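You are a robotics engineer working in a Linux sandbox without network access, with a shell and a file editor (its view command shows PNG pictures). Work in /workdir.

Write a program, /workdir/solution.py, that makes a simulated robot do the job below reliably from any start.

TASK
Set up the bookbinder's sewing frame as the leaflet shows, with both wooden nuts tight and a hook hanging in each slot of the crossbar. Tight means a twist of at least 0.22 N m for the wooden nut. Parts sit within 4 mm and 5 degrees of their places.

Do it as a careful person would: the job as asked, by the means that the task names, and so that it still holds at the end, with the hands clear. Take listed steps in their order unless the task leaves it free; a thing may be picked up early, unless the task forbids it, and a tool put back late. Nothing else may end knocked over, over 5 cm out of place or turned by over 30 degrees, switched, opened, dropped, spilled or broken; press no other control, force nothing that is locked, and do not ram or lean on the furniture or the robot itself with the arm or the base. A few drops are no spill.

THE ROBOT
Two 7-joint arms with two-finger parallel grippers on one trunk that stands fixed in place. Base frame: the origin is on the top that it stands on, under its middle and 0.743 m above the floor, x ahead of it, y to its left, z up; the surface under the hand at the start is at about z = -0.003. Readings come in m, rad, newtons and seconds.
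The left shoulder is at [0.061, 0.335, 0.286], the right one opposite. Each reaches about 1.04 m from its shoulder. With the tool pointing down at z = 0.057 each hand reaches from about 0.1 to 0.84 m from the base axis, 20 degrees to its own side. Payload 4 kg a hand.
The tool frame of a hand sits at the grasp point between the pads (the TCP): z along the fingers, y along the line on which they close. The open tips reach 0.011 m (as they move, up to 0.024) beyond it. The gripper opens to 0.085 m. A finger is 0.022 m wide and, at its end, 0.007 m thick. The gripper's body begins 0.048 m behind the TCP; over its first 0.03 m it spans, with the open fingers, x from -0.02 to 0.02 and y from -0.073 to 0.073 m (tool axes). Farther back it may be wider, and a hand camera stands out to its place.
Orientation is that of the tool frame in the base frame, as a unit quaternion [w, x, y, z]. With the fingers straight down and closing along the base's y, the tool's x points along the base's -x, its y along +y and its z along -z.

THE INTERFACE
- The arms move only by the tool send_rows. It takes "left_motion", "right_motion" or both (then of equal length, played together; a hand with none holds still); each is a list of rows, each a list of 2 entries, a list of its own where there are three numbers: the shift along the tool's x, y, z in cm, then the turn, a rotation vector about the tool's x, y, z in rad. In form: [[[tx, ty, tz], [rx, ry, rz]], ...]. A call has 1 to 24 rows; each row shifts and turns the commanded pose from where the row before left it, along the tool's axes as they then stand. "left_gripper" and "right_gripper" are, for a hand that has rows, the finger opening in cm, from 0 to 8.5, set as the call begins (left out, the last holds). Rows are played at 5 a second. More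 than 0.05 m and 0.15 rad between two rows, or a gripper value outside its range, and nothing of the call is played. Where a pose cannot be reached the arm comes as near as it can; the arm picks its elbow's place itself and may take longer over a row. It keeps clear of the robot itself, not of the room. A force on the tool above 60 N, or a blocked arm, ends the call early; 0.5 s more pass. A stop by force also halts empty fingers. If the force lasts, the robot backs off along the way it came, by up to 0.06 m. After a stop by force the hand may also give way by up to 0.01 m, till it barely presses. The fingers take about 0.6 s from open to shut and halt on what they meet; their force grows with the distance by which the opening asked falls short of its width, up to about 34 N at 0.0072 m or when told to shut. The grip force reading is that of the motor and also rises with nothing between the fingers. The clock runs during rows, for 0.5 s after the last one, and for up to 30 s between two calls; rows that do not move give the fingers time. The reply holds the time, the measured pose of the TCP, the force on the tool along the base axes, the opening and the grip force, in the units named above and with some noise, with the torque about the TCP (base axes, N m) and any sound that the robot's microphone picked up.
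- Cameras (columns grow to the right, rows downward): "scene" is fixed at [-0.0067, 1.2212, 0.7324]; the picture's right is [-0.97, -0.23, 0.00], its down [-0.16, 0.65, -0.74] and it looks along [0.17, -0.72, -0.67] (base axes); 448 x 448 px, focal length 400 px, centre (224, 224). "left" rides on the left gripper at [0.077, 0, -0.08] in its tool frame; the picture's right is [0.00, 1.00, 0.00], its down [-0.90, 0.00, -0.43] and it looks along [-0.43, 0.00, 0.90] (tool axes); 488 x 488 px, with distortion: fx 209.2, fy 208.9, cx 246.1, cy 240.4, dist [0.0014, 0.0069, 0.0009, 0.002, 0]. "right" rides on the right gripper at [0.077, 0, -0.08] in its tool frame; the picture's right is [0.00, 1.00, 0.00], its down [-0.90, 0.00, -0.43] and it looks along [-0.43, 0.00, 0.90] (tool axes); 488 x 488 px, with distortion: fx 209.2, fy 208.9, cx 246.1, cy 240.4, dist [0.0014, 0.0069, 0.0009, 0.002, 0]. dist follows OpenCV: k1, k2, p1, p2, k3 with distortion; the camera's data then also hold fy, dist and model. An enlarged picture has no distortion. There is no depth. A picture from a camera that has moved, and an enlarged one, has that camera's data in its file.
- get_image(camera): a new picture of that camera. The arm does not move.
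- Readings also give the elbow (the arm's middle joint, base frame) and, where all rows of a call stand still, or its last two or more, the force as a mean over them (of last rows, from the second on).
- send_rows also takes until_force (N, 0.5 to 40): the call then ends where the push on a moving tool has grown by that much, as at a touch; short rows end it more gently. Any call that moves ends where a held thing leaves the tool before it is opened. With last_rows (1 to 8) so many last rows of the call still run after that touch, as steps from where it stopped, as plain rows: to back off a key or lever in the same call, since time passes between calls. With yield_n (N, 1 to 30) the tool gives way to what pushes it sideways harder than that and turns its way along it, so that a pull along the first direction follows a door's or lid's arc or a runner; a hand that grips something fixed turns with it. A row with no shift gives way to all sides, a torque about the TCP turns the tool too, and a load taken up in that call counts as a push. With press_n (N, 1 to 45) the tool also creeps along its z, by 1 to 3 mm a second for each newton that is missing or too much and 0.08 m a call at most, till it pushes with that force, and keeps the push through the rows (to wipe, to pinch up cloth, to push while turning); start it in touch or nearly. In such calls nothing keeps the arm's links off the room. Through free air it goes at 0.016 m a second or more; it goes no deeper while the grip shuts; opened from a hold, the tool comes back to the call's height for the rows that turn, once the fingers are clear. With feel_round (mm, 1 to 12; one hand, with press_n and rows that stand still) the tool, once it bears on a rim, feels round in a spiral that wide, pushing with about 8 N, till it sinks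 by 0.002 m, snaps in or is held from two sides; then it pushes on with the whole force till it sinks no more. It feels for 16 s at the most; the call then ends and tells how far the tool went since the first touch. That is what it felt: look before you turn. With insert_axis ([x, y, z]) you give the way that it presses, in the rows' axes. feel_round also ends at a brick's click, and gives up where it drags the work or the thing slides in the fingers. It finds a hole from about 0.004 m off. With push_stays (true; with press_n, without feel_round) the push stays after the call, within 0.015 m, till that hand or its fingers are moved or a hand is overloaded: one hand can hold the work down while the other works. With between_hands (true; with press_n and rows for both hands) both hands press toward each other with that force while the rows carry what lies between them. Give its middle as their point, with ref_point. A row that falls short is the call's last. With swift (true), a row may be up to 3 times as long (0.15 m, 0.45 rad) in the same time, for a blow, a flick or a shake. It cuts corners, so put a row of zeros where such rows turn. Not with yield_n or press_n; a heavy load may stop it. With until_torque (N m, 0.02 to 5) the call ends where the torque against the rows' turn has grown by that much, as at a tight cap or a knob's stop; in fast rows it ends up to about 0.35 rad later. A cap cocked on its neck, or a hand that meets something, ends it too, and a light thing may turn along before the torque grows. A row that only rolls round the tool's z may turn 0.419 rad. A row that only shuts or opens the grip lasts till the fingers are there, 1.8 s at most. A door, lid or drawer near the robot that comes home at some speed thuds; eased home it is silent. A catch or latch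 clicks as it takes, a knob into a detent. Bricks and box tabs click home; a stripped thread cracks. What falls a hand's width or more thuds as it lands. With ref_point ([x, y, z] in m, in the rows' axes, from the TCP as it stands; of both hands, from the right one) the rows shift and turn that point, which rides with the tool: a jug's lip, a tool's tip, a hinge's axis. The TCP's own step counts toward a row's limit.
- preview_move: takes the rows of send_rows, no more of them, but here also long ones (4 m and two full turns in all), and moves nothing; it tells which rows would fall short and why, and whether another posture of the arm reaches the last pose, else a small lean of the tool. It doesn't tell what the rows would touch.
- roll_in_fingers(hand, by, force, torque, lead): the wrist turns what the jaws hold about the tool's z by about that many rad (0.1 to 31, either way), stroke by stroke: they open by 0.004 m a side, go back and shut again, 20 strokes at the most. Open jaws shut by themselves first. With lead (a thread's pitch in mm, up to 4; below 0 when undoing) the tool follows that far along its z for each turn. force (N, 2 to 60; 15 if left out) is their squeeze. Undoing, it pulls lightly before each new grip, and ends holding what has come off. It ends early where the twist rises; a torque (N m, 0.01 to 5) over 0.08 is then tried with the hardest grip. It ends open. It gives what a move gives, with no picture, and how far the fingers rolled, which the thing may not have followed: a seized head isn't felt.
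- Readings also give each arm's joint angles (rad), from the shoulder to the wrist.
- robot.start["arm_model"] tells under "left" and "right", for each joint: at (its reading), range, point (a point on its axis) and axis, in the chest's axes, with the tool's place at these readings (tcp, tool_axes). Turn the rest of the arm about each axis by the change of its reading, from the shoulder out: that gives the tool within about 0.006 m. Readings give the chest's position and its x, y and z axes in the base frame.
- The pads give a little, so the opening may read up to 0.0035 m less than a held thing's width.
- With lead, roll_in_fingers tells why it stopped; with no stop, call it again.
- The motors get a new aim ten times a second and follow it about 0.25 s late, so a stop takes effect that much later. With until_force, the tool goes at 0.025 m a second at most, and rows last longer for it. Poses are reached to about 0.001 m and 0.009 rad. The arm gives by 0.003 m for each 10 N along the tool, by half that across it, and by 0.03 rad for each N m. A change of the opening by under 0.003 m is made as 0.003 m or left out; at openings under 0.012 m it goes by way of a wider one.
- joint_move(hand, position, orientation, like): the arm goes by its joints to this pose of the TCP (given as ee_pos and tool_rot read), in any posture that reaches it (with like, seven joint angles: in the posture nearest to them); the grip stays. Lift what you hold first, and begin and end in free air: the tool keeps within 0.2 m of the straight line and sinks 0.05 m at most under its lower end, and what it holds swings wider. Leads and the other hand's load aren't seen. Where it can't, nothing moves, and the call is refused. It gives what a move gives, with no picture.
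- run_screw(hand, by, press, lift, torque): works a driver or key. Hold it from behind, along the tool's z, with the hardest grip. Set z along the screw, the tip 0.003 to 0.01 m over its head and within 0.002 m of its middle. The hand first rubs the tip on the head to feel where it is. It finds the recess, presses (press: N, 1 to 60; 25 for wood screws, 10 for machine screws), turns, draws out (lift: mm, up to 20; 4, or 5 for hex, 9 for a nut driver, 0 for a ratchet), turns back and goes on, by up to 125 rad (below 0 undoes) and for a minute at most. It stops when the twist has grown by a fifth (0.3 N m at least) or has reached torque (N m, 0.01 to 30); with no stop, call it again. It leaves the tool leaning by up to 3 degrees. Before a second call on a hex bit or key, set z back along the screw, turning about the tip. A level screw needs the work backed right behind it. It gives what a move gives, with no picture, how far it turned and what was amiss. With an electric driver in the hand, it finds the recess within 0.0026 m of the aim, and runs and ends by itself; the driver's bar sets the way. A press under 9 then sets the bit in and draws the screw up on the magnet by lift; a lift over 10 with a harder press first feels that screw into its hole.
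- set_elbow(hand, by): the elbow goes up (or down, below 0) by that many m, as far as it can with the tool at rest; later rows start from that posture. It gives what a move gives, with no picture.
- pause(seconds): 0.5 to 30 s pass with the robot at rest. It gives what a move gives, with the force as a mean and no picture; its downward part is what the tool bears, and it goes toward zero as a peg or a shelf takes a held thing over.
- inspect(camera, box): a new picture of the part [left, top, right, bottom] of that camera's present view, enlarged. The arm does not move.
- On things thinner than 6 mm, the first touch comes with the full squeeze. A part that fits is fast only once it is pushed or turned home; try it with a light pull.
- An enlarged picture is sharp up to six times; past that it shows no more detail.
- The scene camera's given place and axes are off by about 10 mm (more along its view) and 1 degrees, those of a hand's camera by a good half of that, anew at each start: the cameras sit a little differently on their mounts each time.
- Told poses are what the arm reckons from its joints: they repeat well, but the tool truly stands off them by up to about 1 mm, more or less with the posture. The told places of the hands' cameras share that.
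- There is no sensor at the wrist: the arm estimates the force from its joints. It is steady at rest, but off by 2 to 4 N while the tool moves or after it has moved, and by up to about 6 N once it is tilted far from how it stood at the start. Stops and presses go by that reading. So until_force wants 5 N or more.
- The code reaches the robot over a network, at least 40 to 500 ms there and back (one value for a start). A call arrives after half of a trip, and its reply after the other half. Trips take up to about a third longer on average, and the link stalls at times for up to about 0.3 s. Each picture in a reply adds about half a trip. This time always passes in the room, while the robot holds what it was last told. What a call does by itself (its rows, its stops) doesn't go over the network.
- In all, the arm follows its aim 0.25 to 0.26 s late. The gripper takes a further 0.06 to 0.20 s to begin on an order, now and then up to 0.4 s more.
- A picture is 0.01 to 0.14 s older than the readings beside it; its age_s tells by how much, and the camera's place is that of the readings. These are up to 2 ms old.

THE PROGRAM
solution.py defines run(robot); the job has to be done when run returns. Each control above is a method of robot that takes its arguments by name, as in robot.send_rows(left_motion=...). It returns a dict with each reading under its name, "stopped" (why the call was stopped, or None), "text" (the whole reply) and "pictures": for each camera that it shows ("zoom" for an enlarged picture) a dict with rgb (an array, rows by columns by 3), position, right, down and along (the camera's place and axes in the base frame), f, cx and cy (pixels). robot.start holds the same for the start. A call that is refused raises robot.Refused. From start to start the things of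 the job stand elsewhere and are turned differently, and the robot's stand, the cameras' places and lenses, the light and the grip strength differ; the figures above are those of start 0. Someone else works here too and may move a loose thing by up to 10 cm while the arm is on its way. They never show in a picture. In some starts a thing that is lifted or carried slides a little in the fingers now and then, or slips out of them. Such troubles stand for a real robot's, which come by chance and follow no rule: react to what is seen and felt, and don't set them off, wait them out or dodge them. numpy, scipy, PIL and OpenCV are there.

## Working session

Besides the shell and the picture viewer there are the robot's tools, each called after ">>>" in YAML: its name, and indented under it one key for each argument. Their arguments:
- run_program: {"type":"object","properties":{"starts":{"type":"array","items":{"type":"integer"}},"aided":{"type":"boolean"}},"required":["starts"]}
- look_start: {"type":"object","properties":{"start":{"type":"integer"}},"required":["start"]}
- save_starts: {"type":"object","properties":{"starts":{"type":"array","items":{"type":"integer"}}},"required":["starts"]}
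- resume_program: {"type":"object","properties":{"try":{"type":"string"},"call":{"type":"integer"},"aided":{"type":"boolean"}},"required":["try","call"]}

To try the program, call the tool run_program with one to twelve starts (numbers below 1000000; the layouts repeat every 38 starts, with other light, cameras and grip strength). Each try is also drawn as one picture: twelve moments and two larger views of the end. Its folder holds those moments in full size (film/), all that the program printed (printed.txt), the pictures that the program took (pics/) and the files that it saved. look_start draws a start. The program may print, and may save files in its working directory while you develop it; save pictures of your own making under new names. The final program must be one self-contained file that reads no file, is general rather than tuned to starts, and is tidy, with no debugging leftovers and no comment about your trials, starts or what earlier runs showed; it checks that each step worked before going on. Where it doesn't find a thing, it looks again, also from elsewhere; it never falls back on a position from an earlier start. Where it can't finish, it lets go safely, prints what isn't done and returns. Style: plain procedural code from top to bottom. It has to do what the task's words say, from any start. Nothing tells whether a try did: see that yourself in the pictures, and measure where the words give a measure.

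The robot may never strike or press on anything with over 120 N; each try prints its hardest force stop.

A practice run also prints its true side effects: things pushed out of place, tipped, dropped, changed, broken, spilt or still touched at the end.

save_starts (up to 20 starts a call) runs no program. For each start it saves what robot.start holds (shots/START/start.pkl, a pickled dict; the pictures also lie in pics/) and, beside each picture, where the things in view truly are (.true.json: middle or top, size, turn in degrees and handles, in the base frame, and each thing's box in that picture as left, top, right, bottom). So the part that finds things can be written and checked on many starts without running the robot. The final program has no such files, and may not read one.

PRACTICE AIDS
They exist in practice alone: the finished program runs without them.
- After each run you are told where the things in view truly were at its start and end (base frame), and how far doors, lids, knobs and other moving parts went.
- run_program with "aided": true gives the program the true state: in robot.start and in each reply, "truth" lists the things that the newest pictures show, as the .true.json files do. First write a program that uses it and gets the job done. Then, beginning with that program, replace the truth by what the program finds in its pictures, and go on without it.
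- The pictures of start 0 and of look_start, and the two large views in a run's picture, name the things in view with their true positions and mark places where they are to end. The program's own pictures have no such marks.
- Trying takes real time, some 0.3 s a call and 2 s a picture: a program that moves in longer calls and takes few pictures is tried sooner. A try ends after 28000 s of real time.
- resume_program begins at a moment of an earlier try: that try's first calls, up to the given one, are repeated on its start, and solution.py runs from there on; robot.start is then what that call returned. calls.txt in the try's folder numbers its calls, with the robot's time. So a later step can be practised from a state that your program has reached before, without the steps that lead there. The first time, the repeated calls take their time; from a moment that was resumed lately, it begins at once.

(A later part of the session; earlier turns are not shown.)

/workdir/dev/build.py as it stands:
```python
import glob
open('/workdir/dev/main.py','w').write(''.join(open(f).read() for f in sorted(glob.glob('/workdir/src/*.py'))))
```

```bash
cd /workdir && cat src/f_do.py
```

```text
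# ---------------------------------------------------------------- looking closely

CLOSE_UPS = {"upright": [[0, 0, 0.185, 0.04], [0, 0, 0.02, 0.04]], "crossbar": [[0, 0, 0.02, 0.09]],
             "nut": [[0, 0, 0.012, 0.04]], "hook": [[0, 0, -0.015, 0.05]]}
CLOSE_REACHES = (0.008, 0.006, 0.004, 0.002, 0.001)
LEAST_SUPPORT = {"base": 0.45, "upright": 0.58, "crossbar": 0.52, "nut": 0.47, "hook": 0.59}
# Poses in which a part looks much as it does in its own: end for end, or a slot along.
LOOKALIKES = {"upright": shift(z=[0.2035]) @ turn("x", np.pi), "crossbar": shift(SLOT_X[::2]),
              "nut": shift(z=[0.018]) @ turn("x", np.pi), "hook": shift(z=[-0.037]) @ turn("x", np.pi)}


def close_ups(part):
    return moved(part.pose, np.array(CLOSE_UPS[part.kind]) * job.scale)


def blindness(tools, balls):
    """How often a part comes between one of these balls and the camera, at each of these tool poses."""
    eyes = (tools @ CAMERA)[:, :3, 3]
    return sum(hides(part.kind, part.pose, ball[:3], eyes, 0.012) for part in job.parts for ball in np.array(balls))


def look_twice(hand, tool, balls):
    """Goes beside a tool pose and then to it; returns pictures of balls and of the held part from both places."""
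    part, pictures = job.held[hand], []
    steps = tool @ shift(y=np.outer(np.linspace(0.2, 1, 5), [-0.07, 0.07]))
    sides = steps[-1]
    cost = crowding_aloft(hand, posture(hand, steps), 0.06).mean(0) + blindness(sides, balls)
    cost[np.abs(posture(hand, sides) - posture(hand, tool)).max(1) > 1] = np.inf
    for move, pose in (travel, sides[cost.argmin()] if np.isfinite(cost.min()) else tool), (slide, tool):
        move(hand, pose)
        pictures += look(hand, np.vstack([close_ups(part), balls]) if part else balls)
    return pictures


def look_from(views, costs, balls):
    """Pictures of balls from one of the cheapest of these tool poses, not always the same; none if none is free."""
    costs, options = costs + 3 * blindness(views, balls) + job.random.random(len(views)), []
    for hand in SIDE:
        crowd = crowding_aloft(hand, posture(hand, views), 0.06, both_arms=False)
        total = np.where(crowd < 10, costs + crowd, np.inf)
        options.append((total.min() + 0.5 * job.parked[hand], hand, views[total.argmin()]))
    cost, hand, view = min(options, key=lambda option: option[0])
    if np.isinf(cost):
        return []
    park(OTHER[hand])
    return look_twice(hand, view, balls)


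def look_at(part, balls):
    """Pictures of balls from over a part."""
    tools, costs = grasps(part.kind, part.pose)
    distances = np.array([[0.09], [0.13], [0.19]])
    views = drawn_back(tools, part.kind, part.pose, distances).reshape(-1, 4, 4)
    return look_from(views, (costs + 2 * np.abs(tilt_of(tools)) + 20 * distances).ravel(), balls)


def look_at_bow(hook):
    """Pictures of a hanging hook from so low that its bow shows under the crossbar."""
    yaws, tilts, distances = grid((np.arange(4) + 0.5) * np.pi / 2, [-0.5, -0.7, -0.9, -1.05], [0.17, 0.2]).T
    eyes = hook.pose @ turn("z", yaws) @ shift(-distances, 0, 0.18 * distances)
    return look_from(eyes @ downward(0, tilts) @ inv(CAMERA), 10 * distances, close_ups(hook))


def measure_spin(part, pictures, name, span):
    """Finds how a round part is turned about its axis, by edges that look alike every span."""
    place, poses = part.pose[:3, 3], part.pose @ turn("z", -span / 2) @ turns(round(span / 0.26), span)
    best_fit(part, poses, pictures, [0.0007, 0.0007, 0, 0, 0, 0, 0.12, 0], (0.003, 0.002, 0.001, 0.0005), [name])
    part.pose[:3, 3] = place


def brassiness(colours, thickness):
    """From -1 to 1, how much each pixel looks like brass wire: yellower than its background, or a small white glint."""
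    patch = np.uint8(np.clip(80 * (colours - 2.45), 0, 255))
    excess = np.float32(patch) - cv2.medianBlur(patch, 5 * thickness + 1)
    disc = cv2.getStructuringElement(cv2.MORPH_ELLIPSE, (thickness + 9,) * 2)
    spots = cv2.morphologyEx(patch[..., 1], cv2.MORPH_TOPHAT, disc)
    glint = 2 * np.min([excess[..., 1], spots, patch[..., 1] - 228.0], 0)
    return np.clip(np.maximum(excess @ [0.5, 0.5, -1], glint) / 10 - 1, -1, 1)


def measure_bow(part, pictures, size=240, thickness=16, play=10):
    """Finds how a hook is turned about its shank: its wire has to cover what looks like brass."""
    poses, scores, pixel = part.pose @ turns(360), np.zeros(360), WIRE_THICKNESS * job.scale / thickness
    wires = apply(poses, WIRE * job.scale)
    middle, span = wires.mean((0, 1)), (np.arange(size) - size / 2) * pixel
    for picture in [picture for picture in pictures if picture.focal[0] > 1.4 * pictures[0].focal[0]]:
        eye = picture.pose[:3, 3]
        sight = middle - eye
        across = unit(np.cross(part.pose[:3, 2], sight))
        axes = np.stack([across, np.cross(unit(sight), across)])
        pixels = project(picture, middle + span[:, None] * axes[0] + span[:, None, None] * axes[1])
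        contrast = np.float32(brassiness(log_colours(picture, pixels), thickness) * sample(picture.past_palm, pixels))
        outlines = ((wires - eye) @ axes.T) * (sight @ sight) / ((wires - eye) @ sight)[..., None]
        for k, points in enumerate(outlines / pixel + size / 2 - play):
            mask = np.zeros((size - 2 * play,) * 2, np.uint8)
            cv2.polylines(mask, [np.int32(16 * points)], False, 255, thickness - 1, cv2.LINE_AA, 4)
            scores[k] += cv2.matchTemplate(contrast, np.float32(mask), cv2.TM_CCORR).max()
    part.pose = poses[gaussian_filter1d(scores, 2, mode="wrap").argmax()]


def measure(part, poses, pictures, leeway, axes=None):
    """Fits a part to close pictures, then its finer edges; returns the support."""
    hung = part.kind == "hook" and all(map(stands, poses)) and not hand_with(part)
    names = [part.kind] + ["shank"] * (part.kind == "hook" and not hung)
    support = best_fit(part, poses, pictures, leeway, CLOSE_REACHES, names, axes)
    if part.kind == "hook" and lies(part.pose) and not hand_with(part):  # its bow may have passed for its knob
        swapped = part.pose @ sized(LOOKALIKES["hook"])
        support = best_fit(part, [part.pose, *swapped], pictures, leeway, CLOSE_REACHES, names)
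    if part.kind == "crossbar":
        fit(part, pictures, np.multiply(leeway, 0.5), (0.002, 0.001), ["crossbar", "chamfers"], axes)
    elif part.kind == "upright" and not part.seat:
        measure_spin(part, pictures, "tenon", np.pi / 2)
    elif hung and not part.seat:
        measure_spin(part, pictures, "rail", np.pi)
    elif part.kind == "hook" and not hung:
        measure_bow(part, pictures)
    return support


def resting_leeway(part, rise, lean):
    """How far a resting part may be off, and the level axes at its middle along which that counts."""
    leeway = np.array([0.005, 0.005, rise, lean * (part.kind != "crossbar"), lean, 0.02 if part.seat else 0.1, 0, 0])
    return leeway, shift(*middle_of(part)) @ turn("z", heading(part.pose[:3, 0]))


def measure_resting(part, pictures, rise=0.003):
    """Measures a part that rests on something; tells whether it is there."""
    before = part.pose
    leeway, axes = resting_leeway(part, rise, 0.04 * (abs(before[2, 2]) < 0.9999))
    if measure(part, [before], pictures, leeway, axes) < LEAST_SUPPORT[part.kind]:
        part.pose = before
        return False
    slant = np.cross(part.pose[:3, 2], [0, 0, np.sign(part.pose[2, 2])])
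    if norm(slant) < (0.03 if part.kind == "crossbar" else 0.12):
        part.pose = motion([*middle_of(part), *slant]) @ shift(*-middle_of(part)) @ part.pose
    return True


def measure_held(hand, pictures):
    """Measures how the part sits in the fingers, where it may have slid and turned; tells whether it was seen."""
    part, tool = job.held[hand], tool_now(hand)
    carried = [SimpleNamespace(**{**vars(p), "pose": tool @ inv(p.tool) @ p.pose, "tool": tool}) for p in pictures]
    pads = tool @ shift(z=tip_length(opening_now(hand)) - PAD) @ turn("y", -tilt_of(tool))
    drops, tilts = grid(np.arange(0, 0.04 if part.kind == "upright" else 0.016, 0.008), [0, -0.08, 0.08, -0.16, 0.16]).T
    poses = shift(z=-drops) @ pads @ turn("y", tilts) @ inv(pads) @ tool @ part.in_hand
    leeway = [0.001 if part.kind == "hook" else 0.003, 0.0005, 0.004, 0.004, 0.03, 0.004, 0, 0]
    seen = measure(part, poses, carried, leeway, pads) >= LEAST_SUPPORT[part.kind]
    if seen:
        part.in_hand = inv(tool) @ part.pose
    part.pose = tool @ part.in_hand
    return seen


def measure_base(base, pictures):
    """Measures the bed or the seated crossbar, whose height follows from the bed's."""
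    before = base.pose
    start = shift(z=(goals_of(base.seat)[0] - before)[2, 3]) @ before if base.seat else before
    support = measure(base, [start], pictures, [0.004, 0.004, 0.0015 if base.seat else 0.002, 0, 0, 0.02, 0, 0])
    after, base.pose = base.pose, before
    if support < LEAST_SUPPORT["base"]:
        job.bed_missed = base is job.bed
        raise Trouble(f"the {base.kind} is not where it was")
    along = (inv(before) @ after)[0, 3]
    if base.kind == "crossbar" and abs(along) < 0.003:  # the ends of its slots are vague, so the looks are averaged
        after = after @ shift(-0.6 * along)
    relocate(base, after)


def lose(part):
    """Forgets a part, so that it is sought anew around where it last was."""
    job.parts = [other for other in job.parts if other is not part]
    job.held = {hand: None if held is part else held for hand, held in job.held.items()}
    job.lost_at, job.in_vain = middle_of(part)[:2], 0


def confirm(part, pictures):
    """Checks that a part is where it was put, if need be from elsewhere."""
    if not (measure_resting(part, pictures) or measure_resting(part, look_at(part, close_ups(part)))):
        lose(part)
        raise Trouble(f"the {part.kind} is not where it was put")


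def check_from(hand, tool, part):
    """Confirms a part from this tool pose; a hook is measured together with its slot."""
    base = part.seat.base if part.seat and part.kind == "hook" else None
    pictures = look_twice(hand, tool, np.vstack([close_ups(each) for each in (part, base) if each]))
    if base:
        measure_base(base, pictures)
    confirm(part, pictures)


def home_in(part, poses, pictures):
    """Fits a part from rough poses, then round by round from around its best fits; tells whether one convinces."""
    names, fits = [part.kind] + ["shank"] * (part.kind == "hook"), []
    scatter = [2.4, 2.4, 1] + [1 if part.kind in SPINE else 8] * 3
    for _ in range(6):
        for part.pose in poses:
            leeway, axes = resting_leeway(part, 0.006, 0.12)
            support = fit(part, pictures, leeway, CLOSE_REACHES, names, axes)
            middle, lowest = middle_of(part), part_balls(part)[:, 2].min()
            sunk = middle[2] < floor_under(middle[None])[0] or lowest < job.table - 0.005
            fits.append((0 if sunk else support, part.pose))
        fits = sorted(fits, key=lambda entry: -entry[0])[:3]
        poses = list(fits[0][1] @ sized(LOOKALIKES[part.kind]))
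        for _, part.pose in fits * 7:
            leeway, axes = resting_leeway(part, 0.006, 0.12)
            poses.append(axes @ motion(job.random.normal(0, leeway[:6] * scatter)) @ inv(axes) @ part.pose)
    support, part.pose = fits[0]
    return support > LEAST_SUPPORT[part.kind] + 0.04


def examine(kind):
    """Looks closely at what may be the missing parts of a kind; tells whether none is missing any more."""
    if len(parts_of(kind)) < COUNT[kind]:
        for part, poses in [(part, poses) for part, poses in suspects(kind) if is_wanted(part)][:4]:
            if is_wanted(part):
                job.doubts.append(part.pose[:3, 3])
                pictures = look_at(part, [[*middle_of(part), 0.12 if kind in SPINE else 0.055]])
                likely = len(poses) == 1 or home_in(part, poses, pictures)
                if likely and measure_resting(part, pictures, 0.006) and is_wanted(part):
                    add_part(part)
    return len(parts_of(kind)) == COUNT[kind]


def seek(kind):
    """Maps the table anew to find missing parts, first only around where one was lost."""
    if job.lost_at is None or job.in_vain:
        survey()
    else:
        survey(job.lost_at, 0.38)
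    if not examine(kind):
        raise Trouble(f"one {kind} is not to be seen")


# ---------------------------------------------------------------- handling the parts

SEARCH = np.array([[0, 0, 0], [0, 0, 1], [0, 0, -1], [0, 1, 0], [0, -1, 0], [1, 0, 0], [-1, 0, 0]])
YAW_STEP = {"upright": 0.04, "crossbar": 0.012, "nut": 0.0, "hook": 0.12}
TURNING_FREELY, TIGHT, MOST_TWIST = 0.07, 0.25, 0.5  # N m


def squared(kind, in_hand):
    """How a part that is gripped askew lies in the tool frame once the pads have pressed it flat."""
    across, pads = in_hand[1, :3], shift(z=tip_length(0) - PAD)
    flat = unit(across * ([0, 1, 0] if kind == "crossbar" else [0, 0, 1] if abs(across[2]) > 0.7 else [1, 1, 0]))
    return pads @ motion([0, 0, 0, *np.cross(in_hand[:3, :3] @ flat, [0, 1, 0])]) @ inv(pads) @ in_hand


def pick_up(part, seat):
    """Goes over a part, measures it, grips it so that it can reach the seat, and lifts it; returns the hand."""
    measured = False
    for _ in range(4):
        cost, hand, grasp = plan_move(part, part.pose, seat)
        if np.isinf(cost):
            raise Trouble(f"no grasp takes the {part.kind} to its place")
        hover = drawn_back(grasp, part.kind, part.pose)
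        change = inv(job.aim[hand]) @ hover
        if measured and norm(change[:3, 3]) < 0.025 and norm(rotation_vector(change)) < 0.45:
            break
        park(OTHER[hand])
        measured = measure_resting(part, look_twice(hand, hover, close_ups(part)))
        if not measured:
            job.doubts.append(part.pose[:3, 3])
            lose(part)
            raise Trouble(f"the {part.kind} is not where it was")
    else:
        raise Trouble(f"the {part.kind} keeps moving")
    width, in_hand, middle = grip_width(part.kind, part.pose), inv(grasp) @ part.pose, middle_of(part)
    if abs(in_hand[1, 2]) > 0.7:
        width = THICKNESS[part.kind] * job.scale
    part.tried, part.setbacks = part.tried + [grasp], part.setbacks + 1
    slide(hand, hover, **{hand + "_gripper": 100 * (width + SPARE)})
    if slide(hand, grasp, 0.005, until_force=7) and tool_now(hand)[2, 3] > grasp[2, 3] + 0.003:
        raise Trouble(f"the fingers met something on their way to the {part.kind}")
    if not measure_resting(part, look(hand, close_ups(part)), rise=0) or norm(middle_of(part) - middle) > 0.004:
        raise Trouble(f"the {part.kind} is not between the fingers")
    set_grip(hand, 0)
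    if not -0.005 < opening_now(hand) - width < (0.002 if stands(part.pose) else 0.005):
        raise Trouble(f"the fingers missed the {part.kind}")
    job.held[hand], part.in_hand, part.width, part.setbacks = part, squared(part.kind, in_hand), width, 0
    if slide(hand, shift(z=0.02) @ hover, 0.01):
        raise Trouble(f"lifting the {part.kind} was stopped")
    return hand


def line_up(hand, seat, goal):
    """Measures the held part and its seat, from beside goal and from above it; returns the goal as it then is."""
    part = job.held[hand]
    above = shift(z=seat.entry + 0.05) @ goal @ inv(part.in_hand)
    mouth = [*goal[:2, 3], seat.base.pose[2, 3] if seat.base is job.bed else goal[2, 3]]
    pictures = look_twice(hand, above, [[*mouth, 0.2 if part.kind == "crossbar" else 0.05]])
    if not measure_held(hand, pictures) and seat.base:
        raise Trouble(f"the {part.kind} is not to be seen in the fingers")
    if seat.base:
        measure_base(seat.base, pictures)
    return goals_of(seat)[nearest(goals_of(seat), part.pose)]


def lower(hand, seat, goal):
    """Lowers the held part toward goal, truing its line on the way; returns how far it stops above goal.

    Where it meets the rim, it is lifted again and tried a little to each side.
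    """
    part, correction = job.held[hand], np.zeros(2)
    tip = np.array([[0, 0, -seat.entry * (part.kind == "hook")]])
    for height in seat.entry + np.array([0.024, 0.016, 0.009, 0.004]):
        slide(hand, shift(*correction, height) @ goal @ inv(part.in_hand), 0.015)
        correction += (apply(goal, tip) - apply(part.pose, tip))[0, :2]
    for x, y, yaw in SEARCH * [0.0015, 0.0015, YAW_STEP[part.kind]]:
        tool = shift(*correction) @ goal @ shift(x, y) @ turn("z", yaw) @ inv(part.in_hand)
        slide(hand, shift(z=height) @ tool, 0.003)
        slide(hand, shift(z=-0.003) @ tool, 0.003, until_force=6.5)
        short = tool_now(hand)[2, 3] - tool[2, 3]
        if short < seat.proud + 0.003:
            slide(hand, shift(z=short + 0.001) @ tool)
            break
        height = min(short, seat.entry) + 0.005
    return short


def let_go(hand, part):
    """Opens the fingers, lifts them off the part and checks where it stays."""
    set_grip(hand, part.width + SPARE)
    slide(hand, shift(z=HOVER + max(part_balls(part)[:, 2].max() - job.aim[hand][2, 3], 0)) @ job.aim[hand], 0.015)
    set_grip(hand, WIDE_OPEN)
    check_from(hand, job.aim[hand], part)


def put_down(hand, seat):
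    """Carries the held part over its seat, measures both, lowers it home and lets go."""
    part = job.held[hand]
    part.setbacks += 1
    for _ in range(4):
        tools = goals_of(seat) @ inv(part.in_hand)
        costs = carrying_costs(part, seat) + 0.3 * norm(rotation_vector(inv(tools) @ job.aim[hand]), axis=1)
        if np.isinf(costs.min()):
            raise Trouble(f"the {part.kind} cannot reach its place as it is held")
        goal = line_up(hand, seat, goals_of(seat)[costs.argmin()])
        if norm(rotation_vector(inv(goal) @ part.pose)) < 0.15:
            short = lower(hand, seat, goal)
            if short < seat.proud + 0.003:
                break
            slide(hand, shift(z=seat.entry + 0.025 - short) @ job.aim[hand], 0.01)
    else:
        raise Trouble(f"the {part.kind} does not go in")
    part.pose = goals_of(seat)[0] if part.kind == "crossbar" else shift(z=short * (part.kind == "nut")) @ goal
    job.held[hand], part.seat, part.setbacks = None, seat if seat.base else None, 0
    part.fallen, part.done = part.fallen or lies(goal), bool(part.seat) and part.kind not in FINISH
    let_go(hand, part)


def set_aside(hand):
    spares = sorted(spare_seats(job.held[hand]), key=lambda spare: plan_for(job.held[hand], spare))
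    if not spares:
        raise Trouble(f"there is no room to set the {job.held[hand].kind} down")
    put_down(hand, spares[0])


def drag_out(part):
    """Drags a part that no grasp reaches into the open: pinched if it is small, else under the finger tips."""
    confirm(part, look_at(part, close_ups(part)))
    (cost, hand, tool, way), part.setbacks = plan_drag(part), 0
    if np.isinf(cost):
        lose(part)
        raise Trouble(f"no hand gets at the {part.kind}")
    park(OTHER[hand])
    set_grip(hand, DRAG_OPENING[part.kind])
    travel(hand, tool @ shift(z=-HOVER))
    heights = 0.008, -0.02 * (part.kind in SPINE)
    touched = any(slide(hand, shift(z=height) @ tool, 0.004, until_force=7) for height in heights)
    if part.kind not in SPINE:
        set_grip(hand, 0)
    if opening_now(hand) < 0.002 or (part.kind in SPINE and not touched):
        raise Trouble(f"the fingers missed the {part.kind}")
    start = shift(z=-0.002 if part.kind in SPINE else 0.001) @ job.aim[hand]
    slide(hand, start)
    slide(hand, way @ start, 0.005, until_force=20)
    part.pose = shift(*(job.aim[hand] - start)[:2, 3]) @ part.pose
    set_grip(hand, DRAG_OPENING[part.kind])
    slide(hand, shift(z=0.008) @ job.aim[hand])
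    slide(hand, job.aim[hand] @ shift(z=-HOVER), 0.015)
    set_grip(hand, WIDE_OPEN)
    check_from(hand, job.aim[hand], part)


def twist_now(hand):
    return job.reading[hand + "_moment"][2]


def let_nut_go(hand):
    """Opens the fingers at rest; returns the twist that they had held, which is free of the reading's drift."""
    play(hand, [STILL, STILL])
    held = twist_now(hand)
    set_grip(hand, WIDTH["nut"] * job.scale + SPARE)
    job.aim[hand] = tool_now(hand)
    return held - twist_now(hand)


def turn_back(hand, stroke):
    follow(hand, stroke[:nearest(stroke, job.aim[hand]) + 1:2][::-1], swift=True)


def greatest_twist(hand, nut, stroke):
    """Grips the nut anew and turns it on in small steps, up to a firm twist; returns the twist that it stood."""
    turn_back(hand, stroke)
    idle, twists = twist_now(hand), []
    set_grip(hand, 0)
    for pose in nut.pose @ turn("z", -0.06 * np.arange(1, 14)) @ inv(nut.pose) @ stroke[0]:
        follow(hand, [pose])
        twists.append(twist_now(hand))
        if twists[-1] - idle > MOST_TWIST:
            break
    let_nut_go(hand)
    return max(twists) - max(idle, twist_now(hand))


def reach_for(part, clockwise=True):
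    """Brings open fingers round a seated part; returns the hand and the tool poses of a stroke that turns it."""
    (hand, stroke), before = plan_turning(part), part.pose
    stroke, part.width = stroke if clockwise else stroke[::-1], grip_width(part.kind, part.pose)
    park(OTHER[hand])
    check_from(hand, shift(z=HOVER) @ stroke[0], part)
    stroke = shift(*(part.pose - before)[:2, 3]) @ stroke
    park(OTHER[hand])
    travel(hand, shift(z=HOVER) @ stroke[0])
    set_grip(hand, part.width + SPARE)
    if slide(hand, stroke[0], 0.005, until_force=7) and tool_now(hand)[2, 3] > stroke[0, 2, 3] + 0.003:
        raise Trouble(f"the fingers met something on their way to the {part.kind}")
    return hand, stroke


def tighten(nut):
    """Turns a nut down stroke by stroke, until it stands a tight twist three times running."""
    hand, stroke = reach_for(nut)
    depths = np.arange(len(stroke)) * TURN_STEP * PITCH / (2 * np.pi)
    strokes_due = (nut.pose - goals_of(nut.seat)[0])[2, 3] / depths[-1]
    for strokes in range(1, int(ENTRY["nut"] / depths[-1]) + 4):
        set_grip(hand, 0)
        stopped = follow(hand, shift(z=-depths[1:]) @ stroke[1:], until_torque=MOST_TWIST)
        may_be_down = let_nut_go(hand) > TURNING_FREELY or stopped or strokes > strokes_due
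        tight = may_be_down and all(greatest_twist(hand, nut, stroke) > TIGHT for _ in range(3))
        if tight:
            break
        turn_back(hand, stroke)
    for other in parts_of("nut"):  # running one nut down may work the other loose
        other.done = other.done and strokes <= 3
    nut.pose = goals_of(nut.seat)[0]
    let_go(hand, nut)
    nut.done = tight and nut.pose[2, 3] < goals_of(nut.seat)[0, 2, 3] + 0.004
    if not nut.done:
        raise Trouble("the nut does not come tight")


def set_true(hook):
    """Looks at a hanging hook from the side, then turns and slides it to the middle of its slot unless it is there."""
    pictures, place = look_at_bow(hook), hook.pose[:3, 3]
    if measure_resting(hook, pictures):
        measure_bow(hook, pictures)
        hook.pose[:3, 3] = place
    offset = inv(goals_of(hook.seat)[0]) @ hook.pose
    angle, hook.setbacks = heading(offset[:3, 0]), hook.setbacks + 1
    hook.done = max(abs(offset[0, 3]) / 0.0004, abs(angle) / 0.01) < 3.5 + hook.setbacks
    if hook.done:
        return
    hand, stroke = reach_for(hook, clockwise=angle > 0)
    set_grip(hand, 0)
    angles = np.unique(np.minimum(TURN_STEP * np.arange(len(stroke)), abs(angle))) * -np.sign(angle)
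    poses = shift(*(goals_of(hook.seat)[0] - hook.pose)[:2, 3]) @ hook.pose @ turn("z", angles)
    if follow(hand, shift(z=0.002) @ poses @ inv(hook.pose) @ stroke[0], until_force=12):
        raise Trouble("the hook sticks in its slot")
    slide(hand, shift(z=-0.002) @ job.aim[hand])
    hook.pose = poses[-1]
    let_go(hand, hook)


FINISH = {"nut": tighten, "hook": set_true}


# ---------------------------------------------------------------- the job

def all_in_place():
    """Looks over the finished frame; a hook that has shifted since it was set true is no longer done."""
    pictures = look_at(parts_of("crossbar")[0], [])
    for part in parts_of("nut") + parts_of("hook"):
        place = part.pose[:2, 3]
        confirm(part, pictures)
        part.done = part.kind == "nut" or norm(part.pose[:2, 3] - place) < 0.0025
    return all(part.done for part in job.parts)


def next_step():
    """Does the next thing that the job needs; returns False once all is done and checked."""
    if job.bed is None or job.bed_missed:
        job.bed_missed = False
        survey()
        find_bed()
        take_stock()
        for kind in COUNT:
            examine(kind)
        return True
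    for part in job.parts:
        if part.seat and not part.done:
            FINISH[part.kind](part)
            return True
    seats = open_seats()
    if not seats:
        return not all_in_place()
    loose = [part for part in parts_of(seats[0].kind) if not part.seat]
    held = [part for part in loose if hand_with(part)]
    if held and held[0].setbacks > 2:
        set_aside(hand_with(held[0]))
    elif not loose or (not held and len(loose) < len(seats) and job.in_vain < 3):
        seek(seats[0].kind)
    else:
        in_the_way = [part for part in loose if seat_at(part)]
        moves = [(part, seat_for(part, seat)) for part in held or in_the_way or loose for seat in seats]
        cost, part, seat = min(((plan_for(*move), *move) for move in moves), key=lambda option: option[0])
        seat = seat if np.isfinite(cost) else spare_seat(part, seat)
        hemmed_in = not held and part.setbacks > 2 and middle_of(part)[2] < job.table + 0.06
        if seat and not hemmed_in:
            put_down(hand_with(part) or pick_up(part, seat), seat)
        elif held:
            set_aside(hand_with(part))
        else:
            drag_out(part)
    return True


def back_off():
    """After trouble: takes the hands from the work, upward or along the fingers."""
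    for hand in SIDE:
        if job.held[hand] is None and job.reading[hand + "_finger_force"] > 5:
            set_grip(hand, opening_now(hand) + SPARE)
        steps = np.linspace(0, HOVER, 8)
        poses = np.vstack([job.aim[hand] @ shift(z=-steps * (job.held[hand] is None)), shift(z=steps) @ job.aim[hand]])
        cost = crowding(hand, posture(hand, poses), opening_now(hand), 0.04, load_balls(hand), [job.held[hand]])
        slide(hand, poses[cost.argmin() if np.isfinite(cost.min()) else -1], 0.015)
        if job.held[hand] is None:
            set_grip(hand, WIDE_OPEN)


def clear_hands():
    for hand in SIDE:
        if job.held[hand]:
            set_aside(hand)
        park(hand)


def persist(step, most):
    """Repeats a step until it has nothing left to do, backing off after each trouble."""
    troubled = False
    for _ in range(most):
        try:
            if troubled:
                back_off()
            troubled = False
            if not step():
                return
        except Exception as trouble:  # a refused call or a fit that breaks down is met like any other trouble
            print("Trouble:", trouble)
            troubled = True


def run(robot):
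    begin(robot)
    persist(next_step, 50)
    persist(clear_hands, 3)
    for kind, count in COUNT.items():
        done = sum(part.done for part in parts_of(kind))
        if done < count:
            print(f"Not done: {count - done} of {count} {kind}(s) not fitted")
```

```bash
cd /workdir && cat dev/off.py; echo ------; cat dev/t7.py; echo ------; cat dev/t8.py; echo -----; cat dev/t15.py; ls runs | tail -70 | tr '\n' ' '
```

```text
import sys,os; sys.path.insert(0,'/workdir/dev'); os.system('python /workdir/dev/build.py')
import main as M, pickle, numpy as np, time, cv2, glob
from mont import mont
from truth import things
np.set_printoptions(precision=4,suppress=True,linewidth=200,legacy='1.25')
j=M.job
def load(run,n=''):
    d=pickle.load(open(f'/workdir/runs/{run}/survey{n}.pkl','rb')); j.snapshot=d
    class R: start=d['reading']
    M.begin(R); j.mount=d['mount']; j.votes=d['votes'] if 'depths' in d else []; j.cloud=d['cloud']; j.known_free=d['known_free']
    for hand,data,reading in d['raw']:
        j.reading=reading; p=M.new_picture(hand,data); p.rgb=data['rgb']
        if 'depths' in d: p.depth=d['depths'][len(j.pictures)]; j.pictures.append(p)
        else: M.add_to_map(p)
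    if 'depths' not in d:
        d['depths']=[p.depth for p in j.pictures]; d['votes']=j.votes; pickle.dump(d,open(f'/workdir/runs/{run}/survey.pkl','wb'))
    j.reading=d['reading']; M.rebuild_map()
    T=list(d['truth']); i=int(run.split('start')[1])%38
    for t in things(i if i!=9 else 47):
        if not any(t['name']==u['name'] and np.allclose(t['centre'][:2],u['centre'][:2],atol=.004) for u in T): T.append(t)
    return T
def topview(T=(),k=2):
    X=j.cloud; H=np.full((220,140),-1.,np.float32); i=np.round((X[:,1]+1)/.01).astype(int); c=np.round((X[:,0]+.3)/.01).astype(int); ok=(i>=0)&(c>=0)&(i<220)&(c<140)
    np.maximum.at(H,(i[ok],c[ok]),X[ok,2]); v=cv2.applyColorMap(np.clip((H+.05)*255/.35,0,255).astype(np.uint8),cv2.COLORMAP_TURBO)[...,::-1]*(H>-.5)[...,None]
    G=M.grid(np.arange(220)*.01-1,np.arange(140)*.01-.3)[:,::-1]; out=((G@j.room[:,:2].T+j.room[:,2]).max(1)>0).reshape(220,140); v[out&(H<-.5)]=70
    v=cv2.resize(v.astype(np.uint8),None,fx=k,fy=k,interpolation=0); px=lambda p:(int((p[0]+.305)*100*k),int((p[1]+1.005)*100*k))
    for t in T:
        if t['name'] in('wooden nut','frame upright','crossbar','tape hook'): cv2.circle(v,px(t['centre']),4,(255,255,255))
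    for p in j.pictures: cv2.circle(v,px(p.pose[:3,3]),1,(255,0,255),-1)
    return np.ascontiguousarray(v[::-1])
RUNS=sorted({int(f.split('/')[3].split('start')[1]):f.split('/')[3] for f in sorted(glob.glob('/workdir/runs/*/survey.pkl')) if f.split('/')[3]>'014'}.values(),key=lambda r:int(r.split('start')[1]))

NAME={'bed':'sewing frame bed','upright':'frame upright','crossbar':'crossbar','nut':'wooden nut','hook':'tape hook'}
def truepose(kind,t,s):
    c=np.array(t['centre']); T=M.shift(*c)@M.turn('z',np.radians(t['yaw']))
    if kind=='upright' and t['tilt']>45: T=T@M.turn('x',-np.pi/2)
    return T@M.shift(*(np.array({'bed':(0,.049,.017),'upright':(0,0,-.1065),'crossbar':(0,0,-.01),'nut':(0,0,-.0125),'hook':(0,0,.0193)}[kind])*s))
def tscale(T): b=[t for t in T if t['name']=='sewing frame bed'][0]; return b['size'][0]/.34,b['foot_top_z'][0]

def recs(run): return [r for f in sorted(glob.glob(f'/workdir/runs/{run}/fits*.pkl')) for r in pickle.load(open(f,'rb'))]
def setup(r):
    class R: start=r['pictures'][0][2]
    M.begin(R); j.mount=r['mount']; j.scale=r['scale']; j.table=r['table']; j.parts=[M.new_part(k,p) for k,p in r['others']]; pics=[]
    for h,d,rd in r['pictures']:
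        j.reading=rd; p=M.new_picture(h,d); p.rgb=d['rgb']; pics.append(p)
    for h,(k,ih,P) in r.get('held',{}).items():
        q=[q for q in j.parts if q.kind==k and np.allclose(q.pose,P)][0]; q.in_hand=ih; j.held[h]=q
    if r['tag']=='held':
        for p in pics: p.pose=pics[-1].tool@np.linalg.inv(p.tool)@p.pose; p.tool=pics[-1].tool
    return M.new_part(r['kind'],r['before']),pics
def true_of(r):
    ts=[t for t in r['truth'] if t['name']==NAME[r['kind']]]
    return min((truepose(r['kind'],t,r['scale']) for t in ts),key=lambda P:np.linalg.norm(P[:3,3]-r['after'][:3,3])) if ts else None
def draw(p,part,names,k=1.5,crop=None):
    im=cv2.resize(p.rgb,None,fx=k,fy=k,interpolation=cv2.INTER_CUBIC); E=np.vstack([M.EDGES[n] for n in names]); X=M.outline(p,part.pose,E)[0]; seen=M.in_sight(p,part,X)
    for u,s in zip((M.project(p,X)+.5)*k-.5,seen):
        if s: cv2.circle(im,(int(u[0]*16),int(u[1]*16)),18,(0,255,255),-1,cv2.LINE_AA,4)
    return im
def load2(run,n):
    """a later survey, with the first one's pictures"""
    load(run); first=j.pictures; T0=j.snapshot['truth']; s=pickle.load(open(f'/workdir/runs/{run}/survey1.pkl','rb'))['scale']
    ghosts=[M.new_part(k,truepose(k,t,s)) for t in load(run) for k in M.COUNT if t['name']==NAME[k]]
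    load(run,n); d=j.snapshot; j.first_pictures=first; j.scale,j.table=d['scale'],d['table']; j.parts=[M.new_part(k,p) for k,p in d['parts']]; j.in_vain=1
    j.first_places=np.vstack([M.part_balls(g) for g in ghosts]); j.erased+=[M.part_balls(p)[:,:3] for p in j.parts]; M.rebuild_map()
    j.bed=M.new_part('bed',truepose('bed',[t for t in T0 if t['name']==NAME['bed']][0],s))
    return d['truth']
def state(run,n):
    j.dead_ends={h:[] for h in M.SIDE}; vars(j).update(pickle.load(open(f'/workdir/runs/{run}/state{n}.pkl','rb'))); j.pictures=[]
------
from off import *
from scipy.spatial import cKDTree
def gaps(hand,tools,opening,part):
    q=M.posture(hand,tools); ok=np.minimum(q-M.JOINT_LOW,M.JOINT_HIGH-q).min(-1)>0
    B=M.arm_balls(hand,q,opening); c,r=B[...,:3],B[...,3]
    O=np.vstack([M.TRUNK_BALLS]+[M.part_balls(p) for p in j.parts if p is not part])
    g=np.stack([j.obstacles.query(c)[0]+.005-r,(np.linalg.norm(c[...,None,:]-O[:,:3],axis=-1)-O[:,3]).min(-1)-r,c[...,2]-j.table+.004-r,-(c[...,:2]@j.room[:,:2].T+j.room[:,2]).max(-1)-r],-1)
    g[~ok]=-9; return g
if __name__=='__main__':
  for run,n in [a.split(':') for a in sys.argv[1:]]:
    state(run,n); part=[p for p in j.parts if p.fallen and not p.seat][-1]; print(run,part.kind,M.middle_of(part),part.pose[:3,2],'in bed',M.apply(np.linalg.inv(j.bed.pose),M.part_balls(part)[[0,-1],:3]).round(3).tolist())
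    tools,costs=M.grasps(part.kind,part.pose); w=M.grip_width(part.kind,part.pose)
    tops=M.part_balls(part)[:,:3]+[0,0,.01]; A=M.grid(np.arange(len(tops)),np.arange(16)*np.pi/8,np.arange(-6,7)*.15)
    press=M.tool_over(tops[A[:,0].astype(int)],0,A[:,1],A[:,2])
    for hand in M.SIDE:
        for lab,T,o in(('grasp',tools,w+.016),('narrow',tools,w+.006),('press',press,0)):
            g=gaps(hand,T,o,part); m=g.min((1,2)); k=m.argmax(); print('  ',hand,lab,'best gap %.1f'%(m[k]*1000),'ball,what',np.unravel_index(g[k].argmin(),g[k].shape),'n ok',(m>-.004).sum(),'tilt %.2f'%M.tilt_of(T[k]))
------
from off import *
for run,n in [a.split(':') for a in sys.argv[1:]]:
    state(run,n); part=[p for p in j.parts if p.fallen and not p.seat][-1]; t=time.time(); r=M.plan_drag(part)
    print(run,r[:2],M.tilt_of(r[2]),j.bed.pose[:3,:3].T@r[3][:3,3],'%.0f s'%(time.time()-t))
-----
"""t15.py run:state:kind:time : drag plan for the part measured at that time"""
from off import *
for run,n,kind,tm in [a.split(':') for a in sys.argv[1:]]:
    r=min((r for r in recs(run) if r['kind']==kind and r['pictures']),key=lambda r:abs(r['pictures'][-1][2]['time']-float(tm)))
    state(run,n); part=M.new_part(kind,r['after']); part.fallen=True
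    j.parts=[p for p in j.parts if p.kind!=kind or np.linalg.norm((p.pose-part.pose)[:3,3])>(.06 if kind!='hook' else .01)]+[part]; t=time.time()
    print(run,kind,'scale %.2f'%j.scale,'in bed',(np.linalg.inv(j.bed.pose)@part.pose)[:3,2:].T.round(3).tolist())
    picks,costs=M.grasps(part.kind,part.pose); w=M.grip_width(part.kind,part.pose)
    for hand in M.SIDE:
        c=costs+M.reach_cost(hand,M.drawn_back(picks,kind,part.pose),picks,w,part); T,k=M.drag_holds(part,hand); d=k+M.reach_cost(hand,T@M.shift(z=-M.HOVER),T,M.DRAG_OPENING[kind]-M.SPARE,part)
        print(' ',hand,'grasps',np.isfinite(c).sum(),c.min().round(1),'holds',np.isfinite(d).sum(),d.min().round(1))
    s=M.spare_seat(part,M.seat_for(part,M.open_seats()[0])); print('  spare',s and s.pose[:3,2:].T.round(2).tolist())
    r=M.plan_drag(part)
    print('  drag',r[:2],'tilt %.2f'%M.tilt_of(r[2]),'way in bed',j.bed.pose[:3,:3].T@r[3][:3,3],'tool y in bed',j.bed.pose[:3,:3].T@r[2][:3,1],'%.0f s'%(time.time()-t))
036_start153 036_start154 036_start155 037_start156 037_start157 038_start152 039_start152 040_start158 040_start159 040_start160 040_start161 041_start162 041_start163 041_start164 041_start165 041_start166 041_start167 042_start165 043_start13 044_start168 044_start169 044_start170 044_start171 044_start172 044_start173 044_start174 044_start175 044_start176 044_start177 044_start178 044_start179 045_start180 045_start181 045_start182 045_start183 045_start184 045_start185 046_start180 047_start181 048_start186 048_start187 048_start188 048_start189 048_start190 048_start191 048_start192 048_start193 048_start194 048_start195 048_start196 048_start197 049_start192 050_start198 050_start199 050_start200 050_start201 050_start202 050_start203 051_start204 051_start205 051_start206 051_start207 051_start208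 051_start209 052_start208 053_start208 054_start206 055_start207 056_start208 057_start208 
```

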